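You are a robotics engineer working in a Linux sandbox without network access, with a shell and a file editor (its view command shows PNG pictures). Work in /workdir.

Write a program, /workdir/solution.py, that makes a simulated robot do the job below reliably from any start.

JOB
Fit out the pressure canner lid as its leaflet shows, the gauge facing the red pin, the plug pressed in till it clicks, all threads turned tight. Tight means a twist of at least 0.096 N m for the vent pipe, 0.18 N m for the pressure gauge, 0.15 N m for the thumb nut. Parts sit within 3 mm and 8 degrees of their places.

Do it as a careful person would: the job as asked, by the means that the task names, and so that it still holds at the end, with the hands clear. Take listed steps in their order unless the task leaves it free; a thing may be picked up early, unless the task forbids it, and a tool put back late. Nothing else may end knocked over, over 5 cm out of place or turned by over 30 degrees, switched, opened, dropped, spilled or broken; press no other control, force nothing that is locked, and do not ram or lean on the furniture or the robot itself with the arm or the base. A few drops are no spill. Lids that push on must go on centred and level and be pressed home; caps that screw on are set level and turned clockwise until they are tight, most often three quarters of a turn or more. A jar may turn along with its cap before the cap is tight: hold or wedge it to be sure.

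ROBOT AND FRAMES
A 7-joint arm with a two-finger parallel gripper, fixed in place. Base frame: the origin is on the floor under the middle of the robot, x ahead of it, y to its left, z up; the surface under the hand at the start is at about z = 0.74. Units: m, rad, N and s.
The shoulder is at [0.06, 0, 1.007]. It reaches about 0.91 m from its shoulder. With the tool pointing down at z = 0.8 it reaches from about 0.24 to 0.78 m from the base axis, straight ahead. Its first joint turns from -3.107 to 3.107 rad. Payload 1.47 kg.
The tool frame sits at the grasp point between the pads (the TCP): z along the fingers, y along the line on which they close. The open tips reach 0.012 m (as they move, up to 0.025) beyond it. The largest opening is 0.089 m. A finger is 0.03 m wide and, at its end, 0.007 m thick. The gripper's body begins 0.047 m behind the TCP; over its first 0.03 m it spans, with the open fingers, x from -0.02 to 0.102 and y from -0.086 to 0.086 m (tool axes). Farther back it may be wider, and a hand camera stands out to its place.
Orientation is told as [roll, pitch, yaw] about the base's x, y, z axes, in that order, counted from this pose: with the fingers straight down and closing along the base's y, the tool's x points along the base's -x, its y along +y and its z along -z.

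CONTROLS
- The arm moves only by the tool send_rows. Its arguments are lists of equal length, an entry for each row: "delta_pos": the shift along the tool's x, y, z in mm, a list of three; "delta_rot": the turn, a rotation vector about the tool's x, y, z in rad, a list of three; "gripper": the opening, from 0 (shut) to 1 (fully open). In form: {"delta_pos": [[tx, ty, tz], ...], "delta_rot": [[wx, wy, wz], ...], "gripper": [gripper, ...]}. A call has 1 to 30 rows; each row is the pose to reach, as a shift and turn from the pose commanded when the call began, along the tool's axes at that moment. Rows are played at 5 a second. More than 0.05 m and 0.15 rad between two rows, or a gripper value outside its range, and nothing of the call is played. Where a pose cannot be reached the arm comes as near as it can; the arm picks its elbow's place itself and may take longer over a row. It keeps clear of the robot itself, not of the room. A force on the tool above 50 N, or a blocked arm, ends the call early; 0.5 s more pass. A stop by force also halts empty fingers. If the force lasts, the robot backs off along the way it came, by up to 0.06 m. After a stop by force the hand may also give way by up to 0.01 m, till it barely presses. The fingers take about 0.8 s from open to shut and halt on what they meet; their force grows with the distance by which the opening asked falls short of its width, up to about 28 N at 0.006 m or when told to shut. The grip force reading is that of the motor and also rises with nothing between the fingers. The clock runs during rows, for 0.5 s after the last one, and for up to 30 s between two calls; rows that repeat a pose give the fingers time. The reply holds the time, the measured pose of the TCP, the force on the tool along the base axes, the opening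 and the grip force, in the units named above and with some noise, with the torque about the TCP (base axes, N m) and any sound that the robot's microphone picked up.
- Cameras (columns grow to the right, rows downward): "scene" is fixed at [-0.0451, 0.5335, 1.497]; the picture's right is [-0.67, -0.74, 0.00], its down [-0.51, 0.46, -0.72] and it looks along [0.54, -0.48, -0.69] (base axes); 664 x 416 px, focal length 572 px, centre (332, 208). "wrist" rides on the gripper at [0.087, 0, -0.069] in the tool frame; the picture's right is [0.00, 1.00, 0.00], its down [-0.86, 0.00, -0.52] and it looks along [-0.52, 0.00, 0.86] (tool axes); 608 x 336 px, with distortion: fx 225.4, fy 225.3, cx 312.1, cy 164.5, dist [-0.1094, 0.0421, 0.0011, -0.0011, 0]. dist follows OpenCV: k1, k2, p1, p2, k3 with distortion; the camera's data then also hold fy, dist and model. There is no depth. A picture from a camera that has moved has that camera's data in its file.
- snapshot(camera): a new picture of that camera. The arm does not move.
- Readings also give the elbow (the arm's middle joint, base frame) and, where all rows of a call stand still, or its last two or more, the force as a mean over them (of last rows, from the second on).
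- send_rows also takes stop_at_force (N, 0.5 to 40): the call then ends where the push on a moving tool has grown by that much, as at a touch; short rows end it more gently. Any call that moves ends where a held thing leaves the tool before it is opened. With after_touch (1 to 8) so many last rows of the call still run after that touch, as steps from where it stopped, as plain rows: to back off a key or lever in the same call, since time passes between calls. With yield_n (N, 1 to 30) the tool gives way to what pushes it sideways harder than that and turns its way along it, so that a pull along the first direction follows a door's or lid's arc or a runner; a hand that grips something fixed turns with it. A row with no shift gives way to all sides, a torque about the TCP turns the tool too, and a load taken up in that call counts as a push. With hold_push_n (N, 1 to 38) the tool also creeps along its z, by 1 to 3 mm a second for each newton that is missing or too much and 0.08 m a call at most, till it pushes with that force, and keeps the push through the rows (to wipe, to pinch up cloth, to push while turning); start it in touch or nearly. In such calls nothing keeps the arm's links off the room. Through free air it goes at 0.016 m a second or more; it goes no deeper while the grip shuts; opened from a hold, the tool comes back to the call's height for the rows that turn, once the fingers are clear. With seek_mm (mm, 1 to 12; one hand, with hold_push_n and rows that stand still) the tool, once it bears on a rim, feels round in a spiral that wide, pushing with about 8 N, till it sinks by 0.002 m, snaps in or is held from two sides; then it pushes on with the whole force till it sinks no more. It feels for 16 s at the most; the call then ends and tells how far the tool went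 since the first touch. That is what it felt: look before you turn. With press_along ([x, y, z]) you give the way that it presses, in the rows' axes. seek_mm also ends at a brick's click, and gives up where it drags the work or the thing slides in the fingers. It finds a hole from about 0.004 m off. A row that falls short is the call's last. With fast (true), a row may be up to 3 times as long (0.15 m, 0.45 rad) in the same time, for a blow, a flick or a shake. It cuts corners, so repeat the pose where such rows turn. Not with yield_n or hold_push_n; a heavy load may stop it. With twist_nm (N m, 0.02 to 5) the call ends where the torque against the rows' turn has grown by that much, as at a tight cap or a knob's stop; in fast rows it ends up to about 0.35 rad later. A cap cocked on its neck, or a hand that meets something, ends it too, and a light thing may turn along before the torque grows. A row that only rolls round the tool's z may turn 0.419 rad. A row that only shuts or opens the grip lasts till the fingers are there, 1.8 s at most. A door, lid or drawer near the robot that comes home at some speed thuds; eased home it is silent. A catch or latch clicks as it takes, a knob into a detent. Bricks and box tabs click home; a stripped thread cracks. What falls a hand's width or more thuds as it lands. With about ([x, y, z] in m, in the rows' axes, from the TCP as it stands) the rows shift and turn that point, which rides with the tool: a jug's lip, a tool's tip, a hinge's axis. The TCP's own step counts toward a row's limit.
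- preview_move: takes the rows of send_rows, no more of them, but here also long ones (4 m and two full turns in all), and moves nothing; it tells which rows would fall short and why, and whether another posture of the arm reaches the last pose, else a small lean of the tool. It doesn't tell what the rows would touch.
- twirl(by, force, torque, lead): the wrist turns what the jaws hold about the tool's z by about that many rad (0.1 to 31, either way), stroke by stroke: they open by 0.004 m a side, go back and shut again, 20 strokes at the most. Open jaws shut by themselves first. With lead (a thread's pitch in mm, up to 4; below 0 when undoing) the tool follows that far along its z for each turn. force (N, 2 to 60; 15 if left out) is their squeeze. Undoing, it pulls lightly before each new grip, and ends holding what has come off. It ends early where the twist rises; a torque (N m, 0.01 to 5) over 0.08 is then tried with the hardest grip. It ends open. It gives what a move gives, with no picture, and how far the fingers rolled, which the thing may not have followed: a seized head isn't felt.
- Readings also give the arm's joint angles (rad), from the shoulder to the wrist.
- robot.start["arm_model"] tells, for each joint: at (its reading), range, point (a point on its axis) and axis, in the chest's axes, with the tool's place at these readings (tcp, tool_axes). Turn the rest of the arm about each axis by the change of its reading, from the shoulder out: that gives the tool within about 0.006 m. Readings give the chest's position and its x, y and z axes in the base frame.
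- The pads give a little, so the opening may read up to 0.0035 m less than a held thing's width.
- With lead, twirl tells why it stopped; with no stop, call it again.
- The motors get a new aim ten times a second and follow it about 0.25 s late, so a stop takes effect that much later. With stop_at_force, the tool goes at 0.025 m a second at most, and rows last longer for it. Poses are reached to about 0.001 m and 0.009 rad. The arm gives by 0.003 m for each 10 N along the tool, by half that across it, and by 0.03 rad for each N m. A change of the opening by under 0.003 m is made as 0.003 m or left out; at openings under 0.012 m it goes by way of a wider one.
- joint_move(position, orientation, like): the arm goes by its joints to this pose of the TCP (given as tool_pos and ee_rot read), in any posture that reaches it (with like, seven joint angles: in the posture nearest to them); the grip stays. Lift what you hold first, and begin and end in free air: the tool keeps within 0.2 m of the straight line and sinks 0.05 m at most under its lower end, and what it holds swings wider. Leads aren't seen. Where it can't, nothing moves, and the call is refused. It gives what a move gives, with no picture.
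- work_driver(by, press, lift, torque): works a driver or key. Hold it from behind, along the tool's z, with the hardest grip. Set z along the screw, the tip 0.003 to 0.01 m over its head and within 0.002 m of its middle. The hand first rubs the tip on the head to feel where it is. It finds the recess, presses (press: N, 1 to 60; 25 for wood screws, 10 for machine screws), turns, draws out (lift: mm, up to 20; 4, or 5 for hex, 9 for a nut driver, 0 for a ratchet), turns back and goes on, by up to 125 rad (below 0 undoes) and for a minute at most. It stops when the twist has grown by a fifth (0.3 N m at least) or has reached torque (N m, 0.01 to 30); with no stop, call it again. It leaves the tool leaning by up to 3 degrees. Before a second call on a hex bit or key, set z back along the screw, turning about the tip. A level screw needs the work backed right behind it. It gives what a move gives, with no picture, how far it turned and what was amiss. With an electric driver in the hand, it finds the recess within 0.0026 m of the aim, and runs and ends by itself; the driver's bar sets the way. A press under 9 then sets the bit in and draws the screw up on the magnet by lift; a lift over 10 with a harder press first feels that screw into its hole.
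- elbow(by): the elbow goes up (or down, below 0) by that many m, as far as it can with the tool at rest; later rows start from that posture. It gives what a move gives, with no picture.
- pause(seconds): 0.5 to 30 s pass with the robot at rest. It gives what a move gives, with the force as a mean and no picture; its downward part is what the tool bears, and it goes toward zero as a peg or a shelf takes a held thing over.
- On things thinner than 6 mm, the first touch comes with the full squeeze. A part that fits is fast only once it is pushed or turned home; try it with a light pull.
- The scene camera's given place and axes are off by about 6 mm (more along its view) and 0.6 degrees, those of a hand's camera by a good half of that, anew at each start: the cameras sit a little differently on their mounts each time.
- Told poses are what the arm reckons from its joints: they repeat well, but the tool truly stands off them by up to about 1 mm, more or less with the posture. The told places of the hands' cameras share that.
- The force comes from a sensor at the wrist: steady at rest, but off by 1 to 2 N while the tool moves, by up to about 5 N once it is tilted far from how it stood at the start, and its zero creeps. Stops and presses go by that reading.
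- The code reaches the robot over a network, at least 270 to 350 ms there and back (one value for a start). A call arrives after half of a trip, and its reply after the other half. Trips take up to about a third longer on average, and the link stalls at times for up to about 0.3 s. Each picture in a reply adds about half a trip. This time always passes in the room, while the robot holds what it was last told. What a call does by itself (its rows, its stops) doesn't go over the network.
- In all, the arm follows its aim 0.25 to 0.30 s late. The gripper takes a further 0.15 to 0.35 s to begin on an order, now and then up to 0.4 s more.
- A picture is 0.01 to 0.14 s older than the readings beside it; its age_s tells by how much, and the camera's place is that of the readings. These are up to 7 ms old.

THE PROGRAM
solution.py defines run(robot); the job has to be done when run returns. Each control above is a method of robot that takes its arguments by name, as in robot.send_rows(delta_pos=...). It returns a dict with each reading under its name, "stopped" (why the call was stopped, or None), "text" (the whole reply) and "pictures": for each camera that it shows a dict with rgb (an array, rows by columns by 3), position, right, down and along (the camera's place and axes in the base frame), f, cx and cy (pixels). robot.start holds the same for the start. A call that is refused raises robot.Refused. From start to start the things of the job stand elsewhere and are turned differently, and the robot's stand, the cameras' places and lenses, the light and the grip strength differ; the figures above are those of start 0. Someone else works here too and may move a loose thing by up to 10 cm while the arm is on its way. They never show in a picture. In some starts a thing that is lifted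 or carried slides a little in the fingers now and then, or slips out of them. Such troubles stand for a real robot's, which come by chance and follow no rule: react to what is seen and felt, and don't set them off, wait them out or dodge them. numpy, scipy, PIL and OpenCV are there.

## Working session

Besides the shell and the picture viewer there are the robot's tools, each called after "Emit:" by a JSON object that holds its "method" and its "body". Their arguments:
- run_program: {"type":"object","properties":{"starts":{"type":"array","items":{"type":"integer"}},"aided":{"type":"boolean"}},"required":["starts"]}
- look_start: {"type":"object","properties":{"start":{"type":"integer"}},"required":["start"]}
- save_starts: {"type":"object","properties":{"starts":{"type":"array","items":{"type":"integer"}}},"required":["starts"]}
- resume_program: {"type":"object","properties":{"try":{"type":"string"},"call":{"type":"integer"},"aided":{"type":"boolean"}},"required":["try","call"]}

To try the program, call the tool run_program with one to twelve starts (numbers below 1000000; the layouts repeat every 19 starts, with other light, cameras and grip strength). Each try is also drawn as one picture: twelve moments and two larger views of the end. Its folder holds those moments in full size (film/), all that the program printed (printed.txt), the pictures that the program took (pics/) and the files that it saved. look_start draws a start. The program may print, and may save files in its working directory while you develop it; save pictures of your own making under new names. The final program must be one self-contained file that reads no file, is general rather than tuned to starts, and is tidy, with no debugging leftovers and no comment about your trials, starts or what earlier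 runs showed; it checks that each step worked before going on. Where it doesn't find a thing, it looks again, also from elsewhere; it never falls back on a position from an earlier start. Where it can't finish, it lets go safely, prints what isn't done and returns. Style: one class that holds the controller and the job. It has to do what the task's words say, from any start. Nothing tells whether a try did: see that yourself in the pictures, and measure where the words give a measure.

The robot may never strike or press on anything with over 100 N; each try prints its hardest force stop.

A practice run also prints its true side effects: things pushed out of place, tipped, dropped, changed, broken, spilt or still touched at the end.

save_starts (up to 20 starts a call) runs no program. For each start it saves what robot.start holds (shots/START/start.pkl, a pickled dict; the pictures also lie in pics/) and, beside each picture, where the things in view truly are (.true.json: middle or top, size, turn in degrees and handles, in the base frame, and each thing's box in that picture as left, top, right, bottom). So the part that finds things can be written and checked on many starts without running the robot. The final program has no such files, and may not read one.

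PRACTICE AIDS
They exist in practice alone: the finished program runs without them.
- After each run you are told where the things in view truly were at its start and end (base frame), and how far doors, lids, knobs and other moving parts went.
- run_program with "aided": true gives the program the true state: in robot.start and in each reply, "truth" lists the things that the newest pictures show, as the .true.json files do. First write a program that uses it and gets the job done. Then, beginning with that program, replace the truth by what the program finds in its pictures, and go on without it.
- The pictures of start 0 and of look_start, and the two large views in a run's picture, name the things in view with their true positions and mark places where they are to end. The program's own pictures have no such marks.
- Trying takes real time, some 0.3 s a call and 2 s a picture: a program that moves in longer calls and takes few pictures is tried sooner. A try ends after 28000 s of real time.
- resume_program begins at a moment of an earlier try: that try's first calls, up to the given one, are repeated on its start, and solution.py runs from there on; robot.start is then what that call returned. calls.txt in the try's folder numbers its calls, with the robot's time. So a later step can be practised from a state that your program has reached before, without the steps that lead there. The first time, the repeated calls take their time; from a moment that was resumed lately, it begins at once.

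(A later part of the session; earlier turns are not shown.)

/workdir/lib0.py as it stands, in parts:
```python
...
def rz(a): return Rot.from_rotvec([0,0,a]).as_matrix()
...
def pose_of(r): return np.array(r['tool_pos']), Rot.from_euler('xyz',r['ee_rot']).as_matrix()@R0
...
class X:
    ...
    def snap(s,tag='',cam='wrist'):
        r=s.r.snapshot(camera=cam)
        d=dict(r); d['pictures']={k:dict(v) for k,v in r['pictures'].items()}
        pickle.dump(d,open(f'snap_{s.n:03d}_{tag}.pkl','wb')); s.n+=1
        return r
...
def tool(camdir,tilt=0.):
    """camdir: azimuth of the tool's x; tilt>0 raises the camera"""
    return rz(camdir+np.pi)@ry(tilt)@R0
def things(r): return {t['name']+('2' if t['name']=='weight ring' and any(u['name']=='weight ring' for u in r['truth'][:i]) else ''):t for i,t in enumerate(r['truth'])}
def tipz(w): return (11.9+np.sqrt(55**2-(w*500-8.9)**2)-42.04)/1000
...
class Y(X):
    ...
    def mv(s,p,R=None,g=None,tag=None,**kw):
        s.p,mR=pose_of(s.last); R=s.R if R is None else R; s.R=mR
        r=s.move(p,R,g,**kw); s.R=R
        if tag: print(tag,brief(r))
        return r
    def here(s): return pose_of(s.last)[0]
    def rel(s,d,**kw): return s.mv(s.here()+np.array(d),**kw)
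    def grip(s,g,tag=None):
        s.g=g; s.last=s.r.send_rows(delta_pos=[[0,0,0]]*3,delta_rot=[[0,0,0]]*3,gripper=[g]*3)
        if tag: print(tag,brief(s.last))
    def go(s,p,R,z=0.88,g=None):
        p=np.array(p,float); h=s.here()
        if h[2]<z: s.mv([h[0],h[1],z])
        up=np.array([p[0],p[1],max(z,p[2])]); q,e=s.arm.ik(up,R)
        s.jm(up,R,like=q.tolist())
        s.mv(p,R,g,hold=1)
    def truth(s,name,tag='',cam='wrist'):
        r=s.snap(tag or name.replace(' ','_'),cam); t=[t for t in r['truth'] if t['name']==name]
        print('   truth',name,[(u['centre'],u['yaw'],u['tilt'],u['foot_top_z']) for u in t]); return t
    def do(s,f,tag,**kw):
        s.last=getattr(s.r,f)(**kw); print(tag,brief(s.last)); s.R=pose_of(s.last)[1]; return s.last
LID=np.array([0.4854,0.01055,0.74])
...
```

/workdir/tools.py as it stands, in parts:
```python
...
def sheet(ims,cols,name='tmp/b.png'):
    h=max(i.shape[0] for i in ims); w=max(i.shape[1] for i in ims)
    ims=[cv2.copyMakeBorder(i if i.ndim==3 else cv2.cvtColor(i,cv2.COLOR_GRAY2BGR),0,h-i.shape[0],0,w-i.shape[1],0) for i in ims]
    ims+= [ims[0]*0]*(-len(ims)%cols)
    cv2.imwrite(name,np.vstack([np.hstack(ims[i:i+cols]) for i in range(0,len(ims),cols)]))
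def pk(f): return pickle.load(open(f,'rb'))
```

```bash
cd /workdir
cat > body.py <<'EOF'
def run(robot):
    global LID
    x=Y(robot); T=things(robot.start)
    L=np.array([0.4419,0.3854,0.74]); U=rz(np.pi/4)
    lid=lambda u,v,z: L+U@np.array([u,v,z])/1000
    def pick(name,c,R,zt,w,g):
        for k in range(3):
            z=0.74+zt+tipz(w)
            x.go([c[0],c[1],z+0.04],R,g=g); c=np.array(x.truth(name)[0]['centre'])
            x.mv([c[0],c[1],z],R,tag='down',step=0.01,hold=1); x.grip(0,'grip')
            r=x.rel([0,0,0.07],tag='lift',step=0.02)
            if r['grip_width']>0.005: return np.array([0,0,z-0.74])
    R=tool(np.radians(135))
    dz=pick('safety plug',T['safety plug']['centre'],R,0.011,0.02,0.4)
    x.mv(lid(-38,65.8,95)+dz,R); x.mv(lid(-38,65.8,52)+dz,R,tag='over',hold=2); x.truth('safety plug')
    x.mv(lid(-38,65.8,30)+dz,R,tag='set',step=0.001,stop_at_force=4); x.truth('safety plug')
    for f in (10,20,30,38):
        r=x.mv(x.here(),R,tag='press%d'%f,hold=8,hold_push_n=f)
    x.truth('safety plug')
    x.grip(0.35,'open'); x.rel([0,0,0.04]); x.truth('safety plug')
    # vent pipe
    t=T['vent pipe']; az=np.radians(t['yaw']-90); a=np.array([np.cos(az),np.sin(az),0]); bottom=np.array(t['centre'])-0.021*a; bottom[2]=0.7495
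    R=tool(az,np.radians(-20)); C=bottom+0.016*a+[0,0,-0.0034]; p=C-R[:,2]*tipz(0.022)
    x.go(p-R[:,2]*0.04,R,g=0.4); x.truth('vent pipe')
    x.mv(p,R,tag='down',step=0.01,hold=1,stop_at_force=5); x.grip(0,'grip')
    off=R.T@(bottom-x.here())
    x.rel([0,0,0.09],tag='lift',step=0.02); x.truth('vent pipe')
    R2=tool(np.radians(90),np.radians(70))
    x.mv(lid(-38,-65.8,120)-R2@off,R2,tag='turned'); print(x.last['joint angles'])
    x.mv(lid(-38,-65.8,52)-R2@off,R2,tag='over',hold=2); x.truth('vent pipe'); x.snap('s','scene')
    x.mv(lid(-38,-65.8,36)-R2@off,R2,tag='set',step=0.001,stop_at_force=4); x.truth('vent pipe')
    x.grip(0.4,'open'); x.truth('vent pipe'); x.mv(x.here()-R2[:,2]*0.05,R2); x.truth('vent pipe')
    R=tool(np.radians(-45))
    x.go(lid(-38,-65.8,110),R,z=0.92); t=x.truth('vent pipe')[0]
    x.mv(lid(-38,-65.8,55)+[0,0,tipz(0.02)],R,tag='down',step=0.01,hold=1,stop_at_force=5)
    for k in range(7):
        r=x.do('twirl','twirl',by=6.0,force=20,torque=0.14,lead=1.25); x.truth('vent pipe')
        if r['stopped']: print(r['stopped']); break
    x.g=0.4; x.rel([0,0,0.06]); x.truth('vent pipe')
EOF
cat lib0.py body.py > solution.py
```

```text
(no output)
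```

Emit:
{"method": "run_program", "body": {"starts": [11], "aided": true}}

```text
start 11: the program ran to its end; ended at 80 s after 46 calls; force stops 0; side effects: none; picture: runs/010_start11/film.png
truly, at the start (base frame, m): lid handle middle [0.352, 0.591, 0.756], turned 147.0 degrees; lock pin middle [0.429, 0.133, 0.751], turned -45.0 degrees; regulator weight middle [0.314, 0.55, 0.76], turned -17.0 degrees; weight ring middle [0.337, 0.236, 0.744], turned 71.0 degrees; weight ring middle [0.395, 0.726, 0.744], turned 77.0 degrees; gauge washer middle [0.197, 0.376, 0.756], turned -45.0 degrees; thumb nut middle [0.168, 0.486, 0.746], turned -143.0 degrees; safety plug middle [0.594, 0.166, 0.749], turned -109.0 degrees; vent pipe middle [0.498, 0.226, 0.75], turned 159.0 degrees; pressure gauge middle [0.654, 0.315, 0.792], turned -45.0 degrees; washer rest middle [0.197, 0.376, 0.747], turned -45.0 degrees; long rail middle [0.134, 0.544, 0.762], turned -45.0 degrees; long rail middle [0.102, 0.576, 0.762], turned -45.0 degrees; short rail middle [0.231, 0.641, 0.762], turned -45.0 degrees; pressure canner lid middle [0.442, 0.385, 0.776], turned -45.0 degrees
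truly, at the end (base frame, m): lid handle middle [0.352, 0.591, 0.756], turned 147.0 degrees; lock pin middle [0.429, 0.133, 0.751], turned -45.0 degrees; regulator weight middle [0.314, 0.55, 0.76], turned -17.0 degrees; weight ring middle [0.337, 0.236, 0.744], turned 71.0 degrees; gauge washer middle [0.197, 0.376, 0.756], turned -45.0 degrees; thumb nut middle [0.168, 0.486, 0.746], turned -143.0 degrees; safety plug middle [0.37, 0.407, 0.787], turned -110.0 degrees; vent pipe middle [0.498, 0.226, 0.75], turned 159.0 degrees; pressure gauge middle [0.654, 0.315, 0.792], turned -45.0 degrees; pressure canner lid middle [0.444, 0.387, 0.776], turned -45.0 degrees; fittings board middle [0.598, 0.258, 0.753], turned -45.0 degrees; canner lid leaflet middle [0.617, 0.54, 0.883], turned -46.0 degrees; washer rest middle [0.197, 0.376, 0.747], turned -45.0 degrees; long rail middle [0.134, 0.544, 0.762], turned -45.0 degrees; short rail middle [0.231, 0.641, 0.762], turned -45.0 degrees; short rail middle [0.295, 0.706, 0.762], turned -45.0 degrees
4, -0.002, -0.787] F=[-10.88, -10.38, 29.62] M=[-0.32, 0.27, -0.05] w=19.9 gf=27.7  
press38 t=29.3 p=[369.7, 407.9, 810.7] rot=[0.005, 0.004, -0.787] F=[-9.43, -9.49, 36.24] M=[-0.6, 0.58, -0.07] w=19.9 gf=28.3  
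   truth safety plug [([0.37, 0.407, 0.787], -110.0, 0, [0.777, 0.796])]
open t=32.6 p=[369.7, 407.9, 810.8] rot=[0.0, 0.001, -0.787] F=[0.07, 0.26, 0.01] M=[0.0, 0.01, 0.01] w=31.6 gf=0.0  
   truth safety plug [([0.37, 0.407, 0.787], -110.0, 0, [0.777, 0.796])]
   truth vent pipe [([0.498, 0.226, 0.75], 159.0, 90, [0.74, 0.759])]
down t=42.2 p=[500.8, 233.8, 781.1] rot=[0.002, -0.351, -1.935] F=[-0.9, 0.5, 0.5] M=[0.01, -0.04, 0.01] w=35.1 gf=0.0 stopped in row 4: the force on the tool changed by as much as was asked; the commanded pose now lies on the row's line, as far along as the tool got 
grip t=44.3 p=[501.0, 233.8, 781.3] rot=[0.002, -0.351, -1.935] F=[-0.39, 0.13, 0.35] M=[0.03, -0.06, 0.02] w=0.0 gf=19.6  
lift t=46.2 p=[500.6, 233.0, 872.0] rot=[0.004, -0.347, -1.944] F=[-0.1, -0.3, -0.1] M=[0.04, -0.01, 0.0] w=0.0 gf=19.7  
   truth vent pipe [([0.498, 0.226, 0.75], 159.0, 90, [0.74, 0.759])]
turned t=50.3 p=[462.5, 280.0, 889.7] rot=[-0.009, 1.225, -1.578] F=[0.6, -0.3, -0.8] M=[0.1, 0.03, 0.09] w=0.0 gf=19.7  
[0.077, 0.232, 0.117, 2.347, 1.52, 1.159, -2.534]
over t=52.0 p=[460.3, 280.8, 821.0] rot=[0.004, 1.222, -1.571] F=[0.33, 0.01, -0.86] M=[0.04, 0.0, 0.03] w=0.0 gf=20.4  
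   truth vent pipe [([0.498, 0.226, 0.75], 159.0, 90, [0.74, 0.759])]
set t=57.1 p=[462.5, 280.2, 805.1] rot=[0.0, 1.22, -1.564] F=[0.4, -0.2, -0.7] M=[0.09, 0.0, 0.05] w=0.0 gf=19.8  
   truth vent pipe [([0.498, 0.226, 0.75], 159.0, 90, [0.74, 0.759])]
open t=59.7 p=[462.6, 280.2, 805.3] rot=[0.002, 1.22, -1.562] F=[0.48, -0.28, -0.67] M=[0.09, 0.0, 0.06] w=35.9 gf=0.1  
   truth vent pipe [([0.498, 0.226, 0.75], 159.0, 90, [0.74, 0.759])]
   truth vent pipe [([0.498, 0.226, 0.75], 159.0, 90, [0.74, 0.759])]
   truth vent pipe [([0.498, 0.226, 0.75], 159.0, 90, [0.74, 0.759])]
down t=73.5 p=[462.6, 312.6, 820.5] rot=[0.0, 0.002, 2.365] F=[0.2, 0.1, -0.4] M=[-0.01, 0.01, 0.0] w=35.9 gf=0.1  
twirl t=76.5 p=[462.5, 312.6, 820.3] rot=[0.0, 0.002, 2.365] F=[0.16, 0.13, -0.25] M=[-0.03, 0.01, 0.0] w=0.0 gf=22.5 the jaws are shut, and hold nothing [('fingers rolled', 0.0), ('strokes', 0)]
   truth vent pipe [([0.498, 0.226, 0.75], 159.0, 90, [0.74, 0.759])]
the jaws are shut, and hold nothing
   truth vent pipe [([0.498, 0.226, 0.75], 159.0, 90, [0.74, 0.759])]
```

```bash
cd /workdir; head -14 runs/010_start11/printed.txt | cut -c1-220; python3 -c "
from tools import *
ims=[list(pk(f)['pictures'].values())[0]['rgb'][::-1,::-1,::-1] for f in sorted(glob.glob('runs/010_start11/snap*'))[:9]]
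sheet(ims,3)"
```

```text
   truth safety plug [([0.594, 0.166, 0.749], -109.0, 0, [0.74, 0.759])]
down t=6.5 p=[593.5, 166.0, 775.8] rot=[0.005, 0.003, -0.784] F=[0.3, 0.2, 0.1] M=[-0.03, 0.05, 0.0] w=35.9 gf=0.1  
grip t=8.6 p=[593.5, 165.9, 776.0] rot=[0.005, 0.003, -0.784] F=[0.15, 0.25, 0.13] M=[-0.04, 0.01, 0.0] w=19.1 gf=27.4  
lift t=10.3 p=[594.0, 165.5, 845.5] rot=[-0.006, 0.0, -0.783] F=[0.3, 0.2, -0.6] M=[-0.02, 0.03, 0.0] w=19.1 gf=27.2  
over t=14.7 p=[369.3, 404.8, 827.9] rot=[0.007, 0.0, -0.789] F=[0.44, 0.04, -0.44] M=[0.01, 0.02, 0.0] w=19.9 gf=27.5  
   truth safety plug [([0.37, 0.404, 0.801], -110.0, 0, [0.792, 0.811])]
set t=18.1 p=[368.7, 405.2, 820.3] rot=[0.007, 0.0, -0.789] F=[-0.3, 0.8, 0.3] M=[-0.08, -0.03, 0.0] w=19.9 gf=27.8 stopped in row 10: the force on the tool changed by as much as was asked; the commanded pose now lies on
   truth safety plug [([0.369, 0.405, 0.794], -110.0, 0, [0.784, 0.803])]
press10 t=21.3 p=[368.3, 406.0, 814.0] rot=[-0.002, -0.002, -0.78] F=[-3.26, -1.25, 8.34] M=[-0.1, 0.04, -0.01] w=19.9 gf=28.3  
press20 t=24.0 p=[367.9, 405.9, 813.2] rot=[-0.002, 0.0, -0.787] F=[-7.69, -5.64, 20.08] M=[-0.24, 0.19, -0.03] w=19.9 gf=27.7  [('heard', 'snap')]
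press30 t=26.6 p=[367.8, 406.1, 812.4] rot=[-0.004, -0.002, -0.787] F=[-10.88, -10.38, 29.62] M=[-0.32, 0.27, -0.05] w=19.9 gf=27.7  
press38 t=29.3 p=[369.7, 407.9, 810.7] rot=[0.005, 0.004, -0.787] F=[-9.43, -9.49, 36.24] M=[-0.6, 0.58, -0.07] w=19.9 gf=28.3  
   truth safety plug [([0.37, 0.407, 0.787], -110.0, 0, [0.777, 0.796])]
open t=32.6 p=[369.7, 407.9, 810.8] rot=[0.0, 0.001, -0.787] F=[0.07, 0.26, 0.01] M=[0.0, 0.01, 0.01] w=31.6 gf=0.0  
```

View /workdir/tmp/b.png

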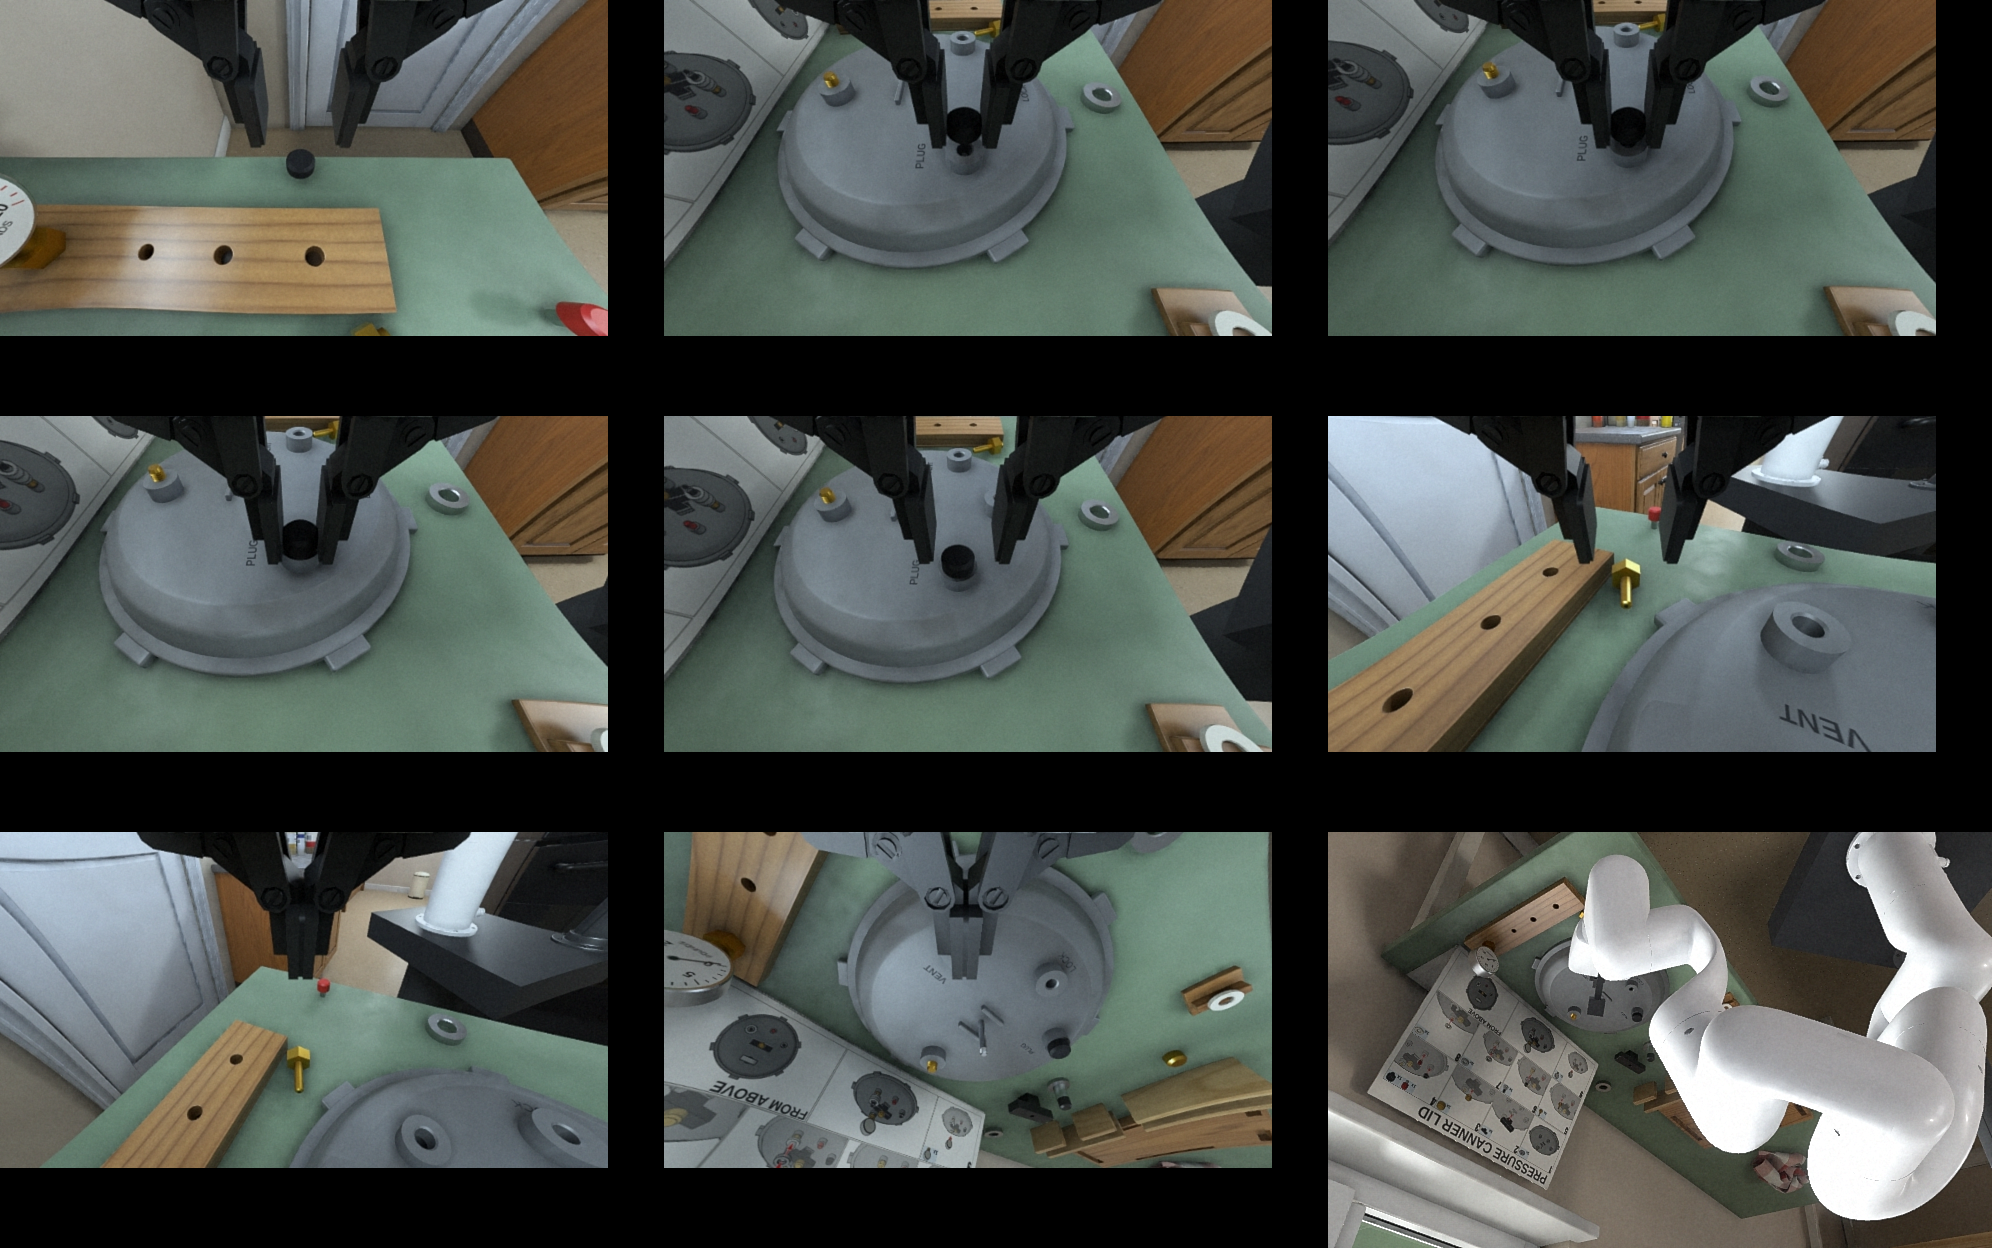

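```bash
cd /workdir
cat > body.py <<'EOF'
def run(robot):
    x=Y(robot); T=things(robot.start)
    L=np.array(T['pressure canner lid']['centre']); L[2]=0.74; U=rz(np.pi/4)
    lid=lambda u,v,z: L+U@np.array([u,v,z])/1000
    def pick(name,c,R,zt,w,g):
        for k in range(3):
            z=0.74+zt+tipz(w)
            x.go([c[0],c[1],z+0.04],R,g=g,z=0.92); c=np.array(x.truth(name)[0]['centre'])
            x.mv([c[0],c[1],z],R,tag='down',step=0.01,hold=1); x.grip(0,'grip')
            r=x.rel([0,0,0.07],tag='lift',step=0.02)
            if r['grip_width']>0.005: return np.array([0,0,z-0.74])
    if T['pressure gauge']['tilt']:
        t=T['vent pipe']; az=np.radians(t['yaw']-90); a=np.array([np.cos(az),np.sin(az),0]); bottom=np.array(t['centre'])-0.021*a; bottom[2]=0.7495
        R=tool(az,np.radians(-20)); C=bottom+0.016*a+[0,0,-0.0034]; p=C-R[:,2]*tipz(0.022)
        x.go(p-R[:,2]*0.04,R,g=0.4); x.truth('vent pipe')
        x.mv(p,R,tag='down',step=0.01,hold=1,stop_at_force=5); x.grip(0,'grip')
        off=R.T@(bottom-x.here())
        x.rel([0,0,0.09],tag='lift',step=0.02); x.truth('vent pipe')
        R2=tool(np.radians(90),np.radians(70))
        x.mv(lid(-38,-65.8,120)-R2@off,R2,tag='turned'); print(x.last['joint angles'])
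        x.mv(lid(-38,-65.8,52)-R2@off,R2,tag='over',hold=2); x.truth('vent pipe'); x.snap('s','scene')
        x.mv(lid(-38,-65.8,36)-R2@off,R2,tag='set',step=0.001,stop_at_force=4); x.truth('vent pipe')
        x.grip(0.4,'open'); x.truth('vent pipe'); x.mv(x.here()-R2[:,2]*0.05,R2); x.truth('vent pipe')
        R=tool(np.radians(-45))
        x.go(lid(-38,-65.8,110),R,z=0.92); t=x.truth('vent pipe')[0]
        x.mv(lid(-38,-65.8,55)+[0,0,tipz(0.02)],R,tag='down',step=0.01,hold=1,stop_at_force=5)
        for k in range(7):
            r=x.do('twirl','twirl',by=6.0,force=20,torque=0.14,lead=1.25); x.truth('vent pipe')
            if r['stopped']: print(r['stopped']); break
        x.g=0.4; x.rel([0,0,0.06]); x.truth('vent pipe')
    else:
        t=T['gauge washer']; R=tool(np.radians(t['yaw']+90))
        dz=pick('gauge washer',t['centre'],R,0.0135,0.024,0.4)-[0,0,0.015]
        R=tool(np.radians(-45))
        x.mv(lid(66,0,100)+dz,R); x.mv(lid(66,0,60)+dz,R,tag='over',hold=2); x.truth('gauge washer')
        x.mv(lid(66,0,44)+dz,R,tag='set',step=0.001,stop_at_force=3); x.truth('gauge washer')
        x.grip(0.35,'open'); x.rel([0,0,0.04]); x.truth('gauge washer')
        t=T['pressure gauge']
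        dz=pick('pressure gauge',t['centre'],R,0.055,0.02,0.45)-[0,0,0.018]
        x.mv(lid(66,0,90)+dz,R); x.mv(lid(66,0,60)+dz,R,tag='over',hold=2); x.truth('pressure gauge')
        x.mv(lid(66,0,44)+dz,R,tag='set',step=0.001,stop_at_force=3); x.truth('pressure gauge')
        x.mv(x.here(),R,hold=2,tag='rest'); c=x.here()
        for k in range(8):
            for j in range(6):
                R=rz(-np.pi/6)@R; c=c-[0,0,0.00125/12]
                r=x.mv(c,R,tag='turn',rstep=0.06,twist_nm=0.12,hold=2)
                if r['stopped']: break
            x.truth('pressure gauge')
            if r['stopped']: break
            x.grip(0.8); R=rz(np.pi/2)@R; x.mv(c,R); R=rz(np.pi/2)@R; x.mv(c,R,hold=1); x.grip(0,'regrip')
        R=pose_of(x.last)[1]
        for j in range(30):
            R=rz(-0.06)@R
            r=x.mv(c,R,tag='tight',rstep=0.02,hold=2)
            if j%5==0: x.truth('pressure gauge')
            if abs(r['moment'][2])>0.6 or 'heard' in r: break
        x.grip(0.5,'open'); x.rel([0,0,0.06]); x.truth('pressure gauge')
EOF
cat lib0.py body.py > solution.py
```

```text
(no output)
```

Emit:
{"method": "run_program", "body": {"starts": [7,11], "aided": true}}

```text
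start 7: the program ran to its end; ended at 46 s after 29 calls; force stops 0; side effects: none; picture: runs/011_start7/film.png
truly, at the start (base frame, m): lid handle middle [0.272, 0.694, 0.756], turned 48.0 degrees; lock pin middle [0.462, 0.323, 0.751], turned 108.0 degrees; regulator weight middle [0.114, 0.573, 0.76], turned -6.0 degrees; weight ring middle [0.139, 0.468, 0.744], turned 80.0 degrees; weight ring middle [0.218, 0.61, 0.744], turned 83.0 degrees; gauge washer middle [0.185, 0.532, 0.756], turned -50.0 degrees; thumb nut middle [0.198, 0.686, 0.746], turned 177.0 degrees; safety plug middle [0.586, 0.316, 0.749], turned -56.0 degrees; vent pipe middle [0.396, 0.219, 0.75], turned -33.0 degrees; pressure gauge middle [0.627, 0.337, 0.75], turned 179.0 degrees; fittings board middle [0.527, 0.329, 0.753], turned -45.0 degrees; pressure canner lid middle [0.371, 0.456, 0.776], turned -45.0 degrees
truly, at the end (base frame, m): lid handle middle [0.272, 0.694, 0.756], turned 48.0 degrees; lock pin middle [0.481, 0.347, 0.751], turned 132.0 degrees; regulator weight middle [0.114, 0.573, 0.76], turned -6.0 degrees; weight ring middle [0.139, 0.468, 0.744], turned 80.0 degrees; weight ring middle [0.218, 0.61, 0.744], turned 83.0 degrees; gauge washer middle [0.185, 0.532, 0.756], turned -50.0 degrees; thumb nut middle [0.198, 0.686, 0.746], turned 177.0 degrees; safety plug middle [0.586, 0.316, 0.749], turned -56.0 degrees; vent pipe middle [0.437, 0.292, 0.748], turned 150.0 degrees; pressure gauge middle [0.627, 0.337, 0.75], turned 179.0 degrees; pressure canner lid middle [0.371, 0.456, 0.776], turned -45.0 degrees; fittings board middle [0.527, 0.329, 0.753], turned -45.0 degrees; canner lid leaflet middle [0.54, 0.625, 0.883], turned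 -45.0 degrees; washer rest middle [0.185, 0.532, 0.747], turned -50.0 degrees; long rail middle [0.064, 0.615, 0.762], turned -45.0 degrees; short rail middle [0.16, 0.712, 0.762], turned -45.0 degrees
   truth vent pipe [([0.396, 0.219, 0.75], -33.0, 90, [0.74, 0.759])]
down t=11.6 p=[393.9, 216.6, 769.1] rot=[-0.003, -0.353, 0.999] F=[0.2, 0.0, 0.4] M=[0.0, 0.03, 0.0] w=35.6 gf=0.0  
grip t=13.7 p=[393.8, 216.5, 769.2] rot=[-0.003, -0.353, 0.999] F=[0.12, -0.1, 0.29] M=[0.05, -0.01, 0.0] w=22.1 gf=28.4  
lift t=15.5 p=[394.4, 216.7, 859.6] rot=[0.0, -0.347, 0.995] F=[0.2, 0.0, 0.1] M=[0.0, 0.02, 0.0] w=22.1 gf=28.2  
   truth vent pipe [([0.396, 0.219, 0.84], -33.0, 90, [0.83, 0.849])]
turned t=20.1 p=[392.3, 306.4, 875.3] rot=[0.69, 0.579, -0.229] F=[0.2, -0.1, 0.3] M=[0.0, 0.0, 0.06] w=21.6 gf=28.1  [('out of reach, approached as far as the arm can', 'row 15 (row 15: joint 7 at its end (1 is at the shoulder); short by 0.006 m and 0.105 rad)')]
[1.71, 0.731, -1.499, 2.307, 1.52, 1.653, 3.06]
over t=21.1 p=[392.1, 305.9, 873.6] rot=[0.691, 0.583, -0.234] F=[0.2, 0.1, 0.3] M=[-0.02, 0.0, 0.07] w=21.6 gf=27.8  [('out of reach, approached as far as the arm can', 'row 1 (row 1: joint 7 at its end (1 is at the shoulder); short by 0.009 m and 0.105 rad)')]
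   truth vent pipe [([0.384, 0.322, 0.864], -137.0, 42, [0.839, 0.889])]
set t=28.5 p=[391.2, 315.4, 874.5] rot=[0.735, 0.604, -0.225] F=[0.3, 0.0, -0.1] M=[0.04, 0.03, 0.07] w=21.6 gf=27.9  [('out of reach, approached as far as the arm can', 'row 2 (row 2: joint 7 at its end (1 is at the shoulder); short by 0.003 m and 0.017 rad)')]
   truth vent pipe [([0.383, 0.331, 0.865], -140.0, 42, [0.84, 0.89])]
open t=30.8 p=[391.1, 315.4, 874.3] rot=[0.733, 0.604, -0.225] F=[0.22, 0.02, 0.11] M=[0.04, 0.03, 0.07] w=35.3 gf=0.0  
   truth vent pipe [([0.437, 0.292, 0.748], 150.0, 103, [0.734, 0.762])]
   truth vent pipe [([0.437, 0.292, 0.748], 150.0, 103, [0.734, 0.762])]
   truth vent pipe [([0.437, 0.292, 0.748], 150.0, 103, [0.734, 0.762])]
down t=40.9 p=[390.9, 382.5, 819.4] rot=[0.0, 0.0, 2.354] F=[0.2, 0.1, 0.2] M=[-0.02, 0.03, 0.0] w=35.3 gf=0.0  
twirl t=43.9 p=[390.9, 382.8, 819.6] rot=[-0.004, -0.002, 2.358] F=[0.25, -0.11, 0.04] M=[-0.01, 0.07, 0.0] w=0.0 gf=20.3 the jaws are shut, and hold nothing [('fingers rolled', 0.0), ('strokes', 0)]
   truth vent pipe [([0.437, 0.292, 0.748], 150.0, 103, [0.734, 0.762])]
the jaws are shut, and hold nothing
   truth vent pipe [([0.437, 0.292, 0.748], 150.0, 103, [0.734, 0.762])]

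start 11: the program ran to its end; ended at 320 s after 154 calls; force stops 0; side effects: cl gauge is still touched; picture: runs/011_start11/film.png
truly, at the start (base frame, m): lid handle middle [0.352, 0.591, 0.756], turned 147.0 degrees; lock pin middle [0.429, 0.133, 0.751], turned -45.0 degrees; regulator weight middle [0.314, 0.55, 0.76], turned -17.0 degrees; weight ring middle [0.337, 0.236, 0.744], turned 71.0 degrees; weight ring middle [0.395, 0.726, 0.744], turned 77.0 degrees; gauge washer middle [0.197, 0.376, 0.756], turned -45.0 degrees; thumb nut middle [0.168, 0.486, 0.746], turned -143.0 degrees; safety plug middle [0.594, 0.166, 0.749], turned -109.0 degrees; vent pipe middle [0.498, 0.226, 0.75], turned 159.0 degrees; pressure gauge middle [0.654, 0.315, 0.792], turned -45.0 degrees; washer rest middle [0.197, 0.376, 0.747], turned -45.0 degrees; long rail middle [0.134, 0.544, 0.762], turned -45.0 degrees; long rail middle [0.102, 0.576, 0.762], turned -45.0 degrees; short rail middle [0.231, 0.641, 0.762], turned -45.0 degrees; pressure canner lid middle [0.442, 0.385, 0.776], turned -45.0 degrees
truly, at the end (base frame, m): lid handle middle [0.352, 0.591, 0.756], turned 147.0 degrees; lock pin middle [0.429, 0.133, 0.751], turned -45.0 degrees; regulator weight middle [0.314, 0.55, 0.76], turned -17.0 degrees; weight ring middle [0.337, 0.236, 0.744], turned 71.0 degrees; weight ring middle [0.395, 0.726, 0.744], turned 77.0 degrees; gauge washer middle [0.498, 0.441, 0.841], turned -135.0 degrees; thumb nut middle [0.168, 0.486, 0.746], turned -143.0 degrees; safety plug middle [0.594, 0.166, 0.749], turned -109.0 degrees; vent pipe middle [0.498, 0.226, 0.75], turned 159.0 degrees; pressure gauge middle [0.49, 0.435,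 0.876], turned -31.0 degrees; pressure canner lid middle [0.455, 0.399, 0.812], turned -45.0 degrees; canner lid leaflet middle [0.617, 0.54, 0.883], turned -46.0 degrees; fittings board middle [0.597, 0.258, 0.753], turned -45.0 degrees; washer rest middle [0.197, 0.376, 0.747], turned -45.0 degrees; short rail middle [0.231, 0.641, 0.762], turned -45.0 degrees; short rail middle [0.295, 0.706, 0.762], turned -45.0 degrees
[0.002, 0.002, 1.522] F=[-5.19, 0.04, 8.13] M=[-0.04, 0.0, -0.02] w=53.0 gf=26.7  
tight t=285.6 p=[489.4, 431.4, 854.8] rot=[0.002, 0.0, 1.454] F=[-5.12, -0.33, 8.25] M=[0.02, 0.19, -0.03] w=53.0 gf=26.9  
tight t=287.4 p=[489.5, 431.4, 854.8] rot=[0.002, 0.004, 1.393] F=[-5.91, -1.71, 8.57] M=[-0.15, 0.15, 0.04] w=53.0 gf=27.4  
   truth pressure gauge [([0.49, 0.431, 0.824], 16.0, 0, [0.789, 0.858])]
tight t=289.8 p=[490.3, 431.8, 855.0] rot=[0.001, 0.005, 1.332] F=[-7.26, -2.43, 8.47] M=[-0.12, 0.14, 0.01] w=53.0 gf=27.2  
tight t=291.7 p=[490.3, 431.8, 855.0] rot=[0.002, 0.002, 1.272] F=[-3.7, -1.38, 9.41] M=[-0.02, 0.11, 0.0] w=53.0 gf=27.2  
tight t=293.6 p=[490.2, 431.7, 855.0] rot=[0.002, -0.004, 1.223] F=[-3.62, -1.04, 9.32] M=[-0.05, 0.49, 0.01] w=53.0 gf=26.4  
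tight t=295.7 p=[490.2, 431.9, 854.9] rot=[0.0, 0.007, 1.15] F=[-0.98, 0.59, 8.81] M=[-0.11, -0.29, 0.02] w=53.0 gf=27.5  
tight t=297.5 p=[490.2, 431.7, 854.9] rot=[0.002, -0.001, 1.092] F=[1.76, 1.53, 8.1] M=[-0.19, -0.62, 0.02] w=53.0 gf=26.7  
   truth pressure gauge [([0.491, 0.431, 0.824], -1.0, 0, [0.789, 0.858])]
tight t=299.9 p=[490.1, 431.7, 854.9] rot=[0.002, -0.002, 1.037] F=[1.54, 1.66, 8.13] M=[0.26, 0.58, -0.05] w=53.0 gf=27.2  
tight t=302.0 p=[490.0, 431.8, 854.8] rot=[-0.003, 0.002, 0.974] F=[3.96, 2.56, 8.97] M=[0.33, 0.47, -0.04] w=53.0 gf=26.1  
tight t=303.8 p=[489.9, 431.7, 854.7] rot=[-0.002, 0.0, 0.916] F=[3.4, 2.55, 9.1] M=[-0.13, -0.42, -0.04] w=53.0 gf=26.8  
tight t=305.9 p=[490.0, 431.7, 854.6] rot=[0.0, 0.005, 0.857] F=[3.85, 3.06, 7.49] M=[-0.23, -0.34, 0.03] w=53.0 gf=26.3  
tight t=308.0 p=[489.5, 431.3, 854.7] rot=[0.002, 0.001, 0.792] F=[5.93, 3.79, 7.2] M=[-0.03, -0.24, 0.02] w=53.0 gf=26.9  
   truth pressure gauge [([0.49, 0.431, 0.824], -18.0, 0, [0.789, 0.858])]
tight t=310.4 p=[489.5, 431.3, 854.7] rot=[0.002, 0.005, 0.737] F=[3.54, 1.41, 7.66] M=[-0.09, -0.21, 0.02] w=53.0 gf=27.3  
tight t=312.5 p=[489.4, 431.3, 854.7] rot=[0.003, -0.002, 0.674] F=[3.35, 0.56, 7.74] M=[-0.08, -0.04, 0.02] w=53.0 gf=27.0  
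tight t=314.4 p=[489.4, 431.3, 854.7] rot=[0.002, 0.004, 0.618] F=[3.25, 0.86, 7.89] M=[-0.09, -0.17, 0.02] w=53.0 gf=26.8  
tight t=316.4 p=[489.4, 431.3, 854.7] rot=[0.002, 0.003, 0.55] F=[0.99, -1.88, 8.68] M=[-0.11, 0.06, 0.04] w=53.0 gf=27.1  
open t=318.4 p=[489.4, 431.3, 854.7] rot=[0.002, 0.003, 0.55] F=[0.19, 1.09, 0.17] M=[-0.02, 0.05, 0.02] w=53.0 gf=26.8  
   truth pressure gauge [([0.49, 0.435, 0.876], -31.0, 16, [0.838, 0.914])]
```

```bash
cd /workdir; cat runs/011_start11/printed.txt | grep -v '^tight' | cut -c1-170 | head -64
```

```text
   truth gauge washer [([0.197, 0.376, 0.756], -45.0, 0, [0.755, 0.758])]
down t=8.2 p=[197.4, 375.8, 778.1] rot=[0.002, 0.002, -2.358] F=[0.0, -0.2, 0.0] M=[0.03, 0.0, 0.0] w=35.1 gf=0.1  
grip t=10.3 p=[197.3, 375.7, 778.1] rot=[0.002, 0.002, -2.358] F=[0.05, -0.02, 0.03] M=[0.02, 0.0, -0.01] w=24.2 gf=27.4  
lift t=12.8 p=[197.2, 376.1, 847.2] rot=[0.002, 0.002, -2.358] F=[-0.1, -0.1, -0.3] M=[0.02, -0.03, 0.0] w=24.2 gf=28.6  
over t=18.9 p=[488.5, 432.0, 825.1] rot=[0.003, -0.002, 2.358] F=[0.4, 0.39, -0.11] M=[-0.04, 0.04, -0.01] w=24.2 gf=27.8  
   truth gauge washer [([0.489, 0.431, 0.804], -135.0, 0, [0.802, 0.805])]
set t=23.8 p=[488.5, 431.7, 810.3] rot=[-0.003, 0.004, 2.358] F=[0.0, 0.6, 0.5] M=[-0.02, -0.01, 0.0] w=24.2 gf=28.3 stopped in row 18: the force on the tool changed by a
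   truth gauge washer [([0.489, 0.431, 0.789], -135.0, 0, [0.788, 0.791])]
open t=26.1 p=[488.5, 431.7, 810.3] rot=[-0.003, 0.004, 2.358] F=[0.01, 0.18, 0.19] M=[-0.01, 0.0, 0.01] w=30.8 gf=0.1  
   truth gauge washer [([0.489, 0.431, 0.788], -135.0, 0, [0.786, 0.789])]
   truth pressure gauge [([0.654, 0.315, 0.792], -45.0, 0, [0.758, 0.827])]
down t=35.3 p=[654.3, 314.6, 820.4] rot=[-0.004, -0.003, 2.356] F=[0.0, 0.2, -0.1] M=[-0.03, 0.0, 0.0] w=40.2 gf=0.0  
grip t=37.4 p=[654.2, 314.7, 820.3] rot=[-0.005, -0.003, 2.356] F=[0.03, 0.08, -0.3] M=[-0.01, -0.02, 0.0] w=19.9 gf=27.8  
lift t=39.2 p=[654.5, 315.3, 889.6] rot=[0.005, 0.0, 2.356] F=[-0.7, 0.2, -1.3] M=[-0.02, -0.12, 0.0] w=19.9 gf=27.8  
over t=42.8 p=[489.7, 431.9, 861.8] rot=[-0.007, 0.002, 2.358] F=[0.11, 0.16, -1.4] M=[-0.03, 0.04, 0.0] w=19.9 gf=27.7  
   truth pressure gauge [([0.49, 0.432, 0.831], -45.0, 1, [0.796, 0.866])]
set t=44.8 p=[489.5, 431.5, 859.7] rot=[-0.007, 0.0, 2.358] F=[0.5, 0.2, -0.2] M=[-0.08, 0.08, 0.0] w=19.9 gf=28.3 stopped in row 3: the force on the tool changed by as m
   truth pressure gauge [([0.489, 0.432, 0.828], -45.0, 0, [0.793, 0.862])]
rest t=46.8 p=[489.6, 431.7, 859.7] rot=[0.0, 0.002, 2.358] F=[-0.13, -0.6, -0.36] M=[0.16, -0.1, -0.01] w=19.9 gf=28.3  
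turn t=49.9 p=[489.4, 431.6, 859.6] rot=[0.004, 0.003, 1.829] F=[-0.42, 0.07, -0.02] M=[-0.03, -0.02, -0.03] w=19.9 gf=27.6  
turn t=52.9 p=[489.2, 431.6, 859.6] rot=[0.002, 0.003, 1.309] F=[-2.1, -1.36, 0.46] M=[0.02, 0.06, 0.03] w=19.9 gf=27.7  
turn t=56.1 p=[488.6, 431.7, 859.3] rot=[0.0, 0.004, 0.789] F=[-4.38, -2.26, 1.25] M=[-0.02, 0.23, 0.03] w=19.9 gf=27.9  
turn t=59.1 p=[490.9, 430.8, 859.6] rot=[0.005, 0.002, 0.258] F=[-2.92, -3.06, 0.48] M=[-0.1, 0.26, 0.03] w=19.9 gf=28.2  
turn t=60.4 p=[490.6, 431.0, 859.5] rot=[0.005, 0.0, 0.227] F=[-0.3, -2.3, 0.1] M=[-0.05, 0.28, -0.01] w=19.9 gf=28.5  [('out of reach, approached as far as the arm can',
turn t=61.4 p=[490.5, 431.0, 859.5] rot=[0.004, 0.0, 0.227] F=[0.2, -2.6, 0.1] M=[-0.07, 0.29, -0.04] w=19.9 gf=28.0  [('out of reach, approached as far as the arm can', 
   truth pressure gauge [([0.492, 0.43, 0.827], -167.0, 0, [0.793, 0.862])]
regrip t=72.4 p=[490.2, 432.1, 859.5] rot=[0.0, -0.003, 2.354] F=[0.16, 0.22, 1.01] M=[0.0, 0.01, 0.01] w=51.9 gf=27.6  
turn t=75.5 p=[490.0, 431.9, 859.4] rot=[-0.003, -0.002, 1.834] F=[3.05, 1.7, 1.66] M=[0.07, 0.06, 0.03] w=51.9 gf=28.1  
turn t=78.6 p=[490.4, 431.7, 859.3] rot=[-0.005, -0.002, 1.309] F=[4.96, 2.59, 2.47] M=[0.04, 0.03, 0.01] w=51.9 gf=27.6  
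turn t=81.7 p=[490.1, 431.1, 859.1] rot=[-0.005, 0.0, 0.782] F=[4.22, 0.92, 2.47] M=[-0.06, -0.04, 0.02] w=51.9 gf=27.5  
turn t=84.8 p=[490.1, 430.3, 858.9] rot=[-0.004, 0.004, 0.26] F=[4.44, -0.6, 3.12] M=[-0.22, -0.07, 0.03] w=51.9 gf=27.7  
turn t=86.2 p=[489.7, 430.4, 858.9] rot=[-0.002, 0.003, 0.225] F=[3.7, -0.4, 3.3] M=[-0.19, 0.01, 0.0] w=51.9 gf=27.2  [('out of reach, approached as far as the arm can',
turn t=87.2 p=[489.7, 430.4, 858.9] rot=[-0.002, 0.002, 0.225] F=[3.6, -0.3, 3.5] M=[-0.2, 0.0, 0.0] w=51.9 gf=27.9  [('out of reach, approached as far as the arm can', '
   truth pressure gauge [([0.489, 0.43, 0.827], 70.0, 0, [0.792, 0.861])]
regrip t=98.0 p=[489.3, 430.5, 858.7] rot=[0.0, 0.005, 2.351] F=[-0.62, -1.4, 0.24] M=[0.02, -0.02, 0.02] w=53.0 gf=27.6  
turn t=101.0 p=[489.5, 431.0, 858.6] rot=[0.0, 0.002, 1.834] F=[-3.27, -3.71, 0.94] M=[-0.03, -0.04, 0.03] w=53.0 gf=27.8  
turn t=104.1 p=[489.3, 431.9, 858.4] rot=[-0.002, 0.004, 1.309] F=[-3.84, -3.68, 1.93] M=[-0.11, 0.0, 0.03] w=53.0 gf=27.9  
turn t=107.2 p=[489.5, 432.1, 858.3] rot=[0.0, -0.003, 0.787] F=[-1.41, -2.85, 2.07] M=[-0.2, -0.13, 0.02] w=53.0 gf=27.6  
turn t=110.3 p=[489.4, 432.3, 858.2] rot=[0.0, 0.0, 0.263] F=[-3.58, -2.31, 2.3] M=[-0.32, -0.06, 0.02] w=53.0 gf=27.7  
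turn t=111.6 p=[489.4, 432.3, 858.2] rot=[0.0, 0.0, 0.232] F=[-3.4, -2.3, 1.9] M=[-0.31, -0.03, 0.03] w=53.0 gf=28.2  [('out of reach, approached as far as the arm can', 
turn t=112.7 p=[489.4, 432.3, 858.2] rot=[0.0, 0.002, 0.232] F=[-3.4, -2.1, 2.0] M=[-0.35, -0.03, 0.03] w=53.0 gf=27.2  [('out of reach, approached as far as the arm can'
   truth pressure gauge [([0.491, 0.432, 0.826], -50.0, 0, [0.792, 0.861])]
regrip t=123.5 p=[489.1, 433.0, 858.3] rot=[-0.005, -0.002, 2.359] F=[0.54, 1.72, -0.16] M=[-0.01, -0.03, 0.02] w=19.9 gf=28.1  
turn t=126.6 p=[489.4, 432.5, 858.2] rot=[-0.002, -0.002, 1.829] F=[-1.25, 2.57, 0.9] M=[0.0, -0.24, 0.02] w=19.9 gf=27.9  
turn t=129.7 p=[489.9, 431.7, 857.8] rot=[-0.002, -0.003, 1.313] F=[2.44, 5.24, 0.8] M=[0.27, -0.11, 0.04] w=19.9 gf=28.0  
turn t=132.8 p=[490.4, 431.4, 857.7] rot=[-0.003, -0.004, 0.786] F=[1.94, 3.95, 1.24] M=[0.21, -0.19, 0.02] w=19.9 gf=27.9  
turn t=135.8 p=[490.0, 430.4, 857.7] rot=[-0.002, -0.002, 0.26] F=[2.94, 2.99, 0.29] M=[0.03, -0.54, 0.03] w=19.9 gf=27.8  
turn t=137.1 p=[490.0, 430.4, 857.7] rot=[-0.002, -0.002, 0.23] F=[3.1, 1.7, 0.4] M=[0.04, -0.46, 0.03] w=19.9 gf=27.9  [('out of reach, approached as far as the arm can'
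turn t=138.2 p=[490.0, 430.4, 857.7] rot=[-0.002, 0.0, 0.23] F=[3.1, 1.9, 0.4] M=[0.02, -0.46, 0.03] w=19.9 gf=27.6  [('out of reach, approached as far as the arm can', '
   truth pressure gauge [([0.49, 0.429, 0.826], -167.0, 0, [0.791, 0.86])]
regrip t=148.8 p=[488.6, 431.5, 857.5] rot=[0.0, 0.002, 2.358] F=[-1.8, -1.94, 0.32] M=[-0.01, 0.02, 0.02] w=51.9 gf=27.9  
turn t=151.9 p=[489.2, 431.6, 857.4] rot=[-0.002, 0.0, 1.836] F=[-4.3, -2.33, 1.31] M=[-0.01, -0.04, 0.02] w=51.9 gf=27.9  
turn t=155.0 p=[490.2, 431.4, 857.3] rot=[-0.002, -0.001, 1.302] F=[-4.3, -3.1, 1.69] M=[-0.26, -0.1, 0.03] w=51.9 gf=27.5  
turn t=158.1 p=[490.6, 431.1, 857.2] rot=[-0.003, -0.002, 0.783] F=[-1.91, -3.92, 1.69] M=[-0.3, -0.09, 0.04] w=51.9 gf=27.7  
turn t=161.1 p=[490.9, 430.8, 857.2] rot=[-0.002, 0.003, 0.26] F=[0.98, -3.91, 1.62] M=[-0.28, -0.07, 0.03] w=51.9 gf=27.8  
turn t=162.4 p=[490.8, 430.9, 857.1] rot=[0.0, 0.004, 0.229] F=[0.9, -4.2, 1.8] M=[-0.29, -0.01, -0.01] w=51.9 gf=27.4  [('out of reach, approached as far as the arm can'
turn t=163.5 p=[490.8, 430.9, 857.2] rot=[0.0, 0.004, 0.229] F=[0.9, -4.3, 1.8] M=[-0.29, -0.01, 0.02] w=51.9 gf=27.3  [('out of reach, approached as far as the arm can',
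   truth pressure gauge [([0.49, 0.43, 0.825], 70.0, 0, [0.791, 0.86])]
regrip t=175.0 p=[489.6, 431.1, 856.8] rot=[0.002, 0.002, 2.356] F=[-0.23, -0.1, -0.16] M=[0.34, -0.22, -0.02] w=53.0 gf=28.1  
turn t=178.1 p=[489.7, 431.1, 856.8] rot=[0.002, 0.005, 1.834] F=[-0.47, -2.52, -0.01] M=[0.11, -0.41, -0.02] w=53.0 gf=27.4  
turn t=181.2 p=[489.8, 431.4, 856.8] rot=[0.002, 0.0, 1.305] F=[-0.18, -4.63, -0.01] M=[-0.04, 0.09, 0.01] w=53.0 gf=26.6  
turn t=184.3 p=[489.6, 431.6, 856.8] rot=[0.0, 0.0, 0.786] F=[-0.51, -3.89, 1.47] M=[-0.03, 0.02, 0.0] w=53.0 gf=26.6  
turn t=187.4 p=[489.5, 431.5, 856.7] rot=[0.0, -0.004, 0.262] F=[-0.81, -3.52, 1.5] M=[-0.26, -0.08, 0.04] w=53.0 gf=26.8  
turn t=188.7 p=[489.5, 431.5, 856.7] rot=[0.0, -0.005, 0.234] F=[-1.1, -3.5, 3.1] M=[-0.31, -0.05, 0.02] w=53.0 gf=27.1  [('out of reach, approached as far as the arm can
```

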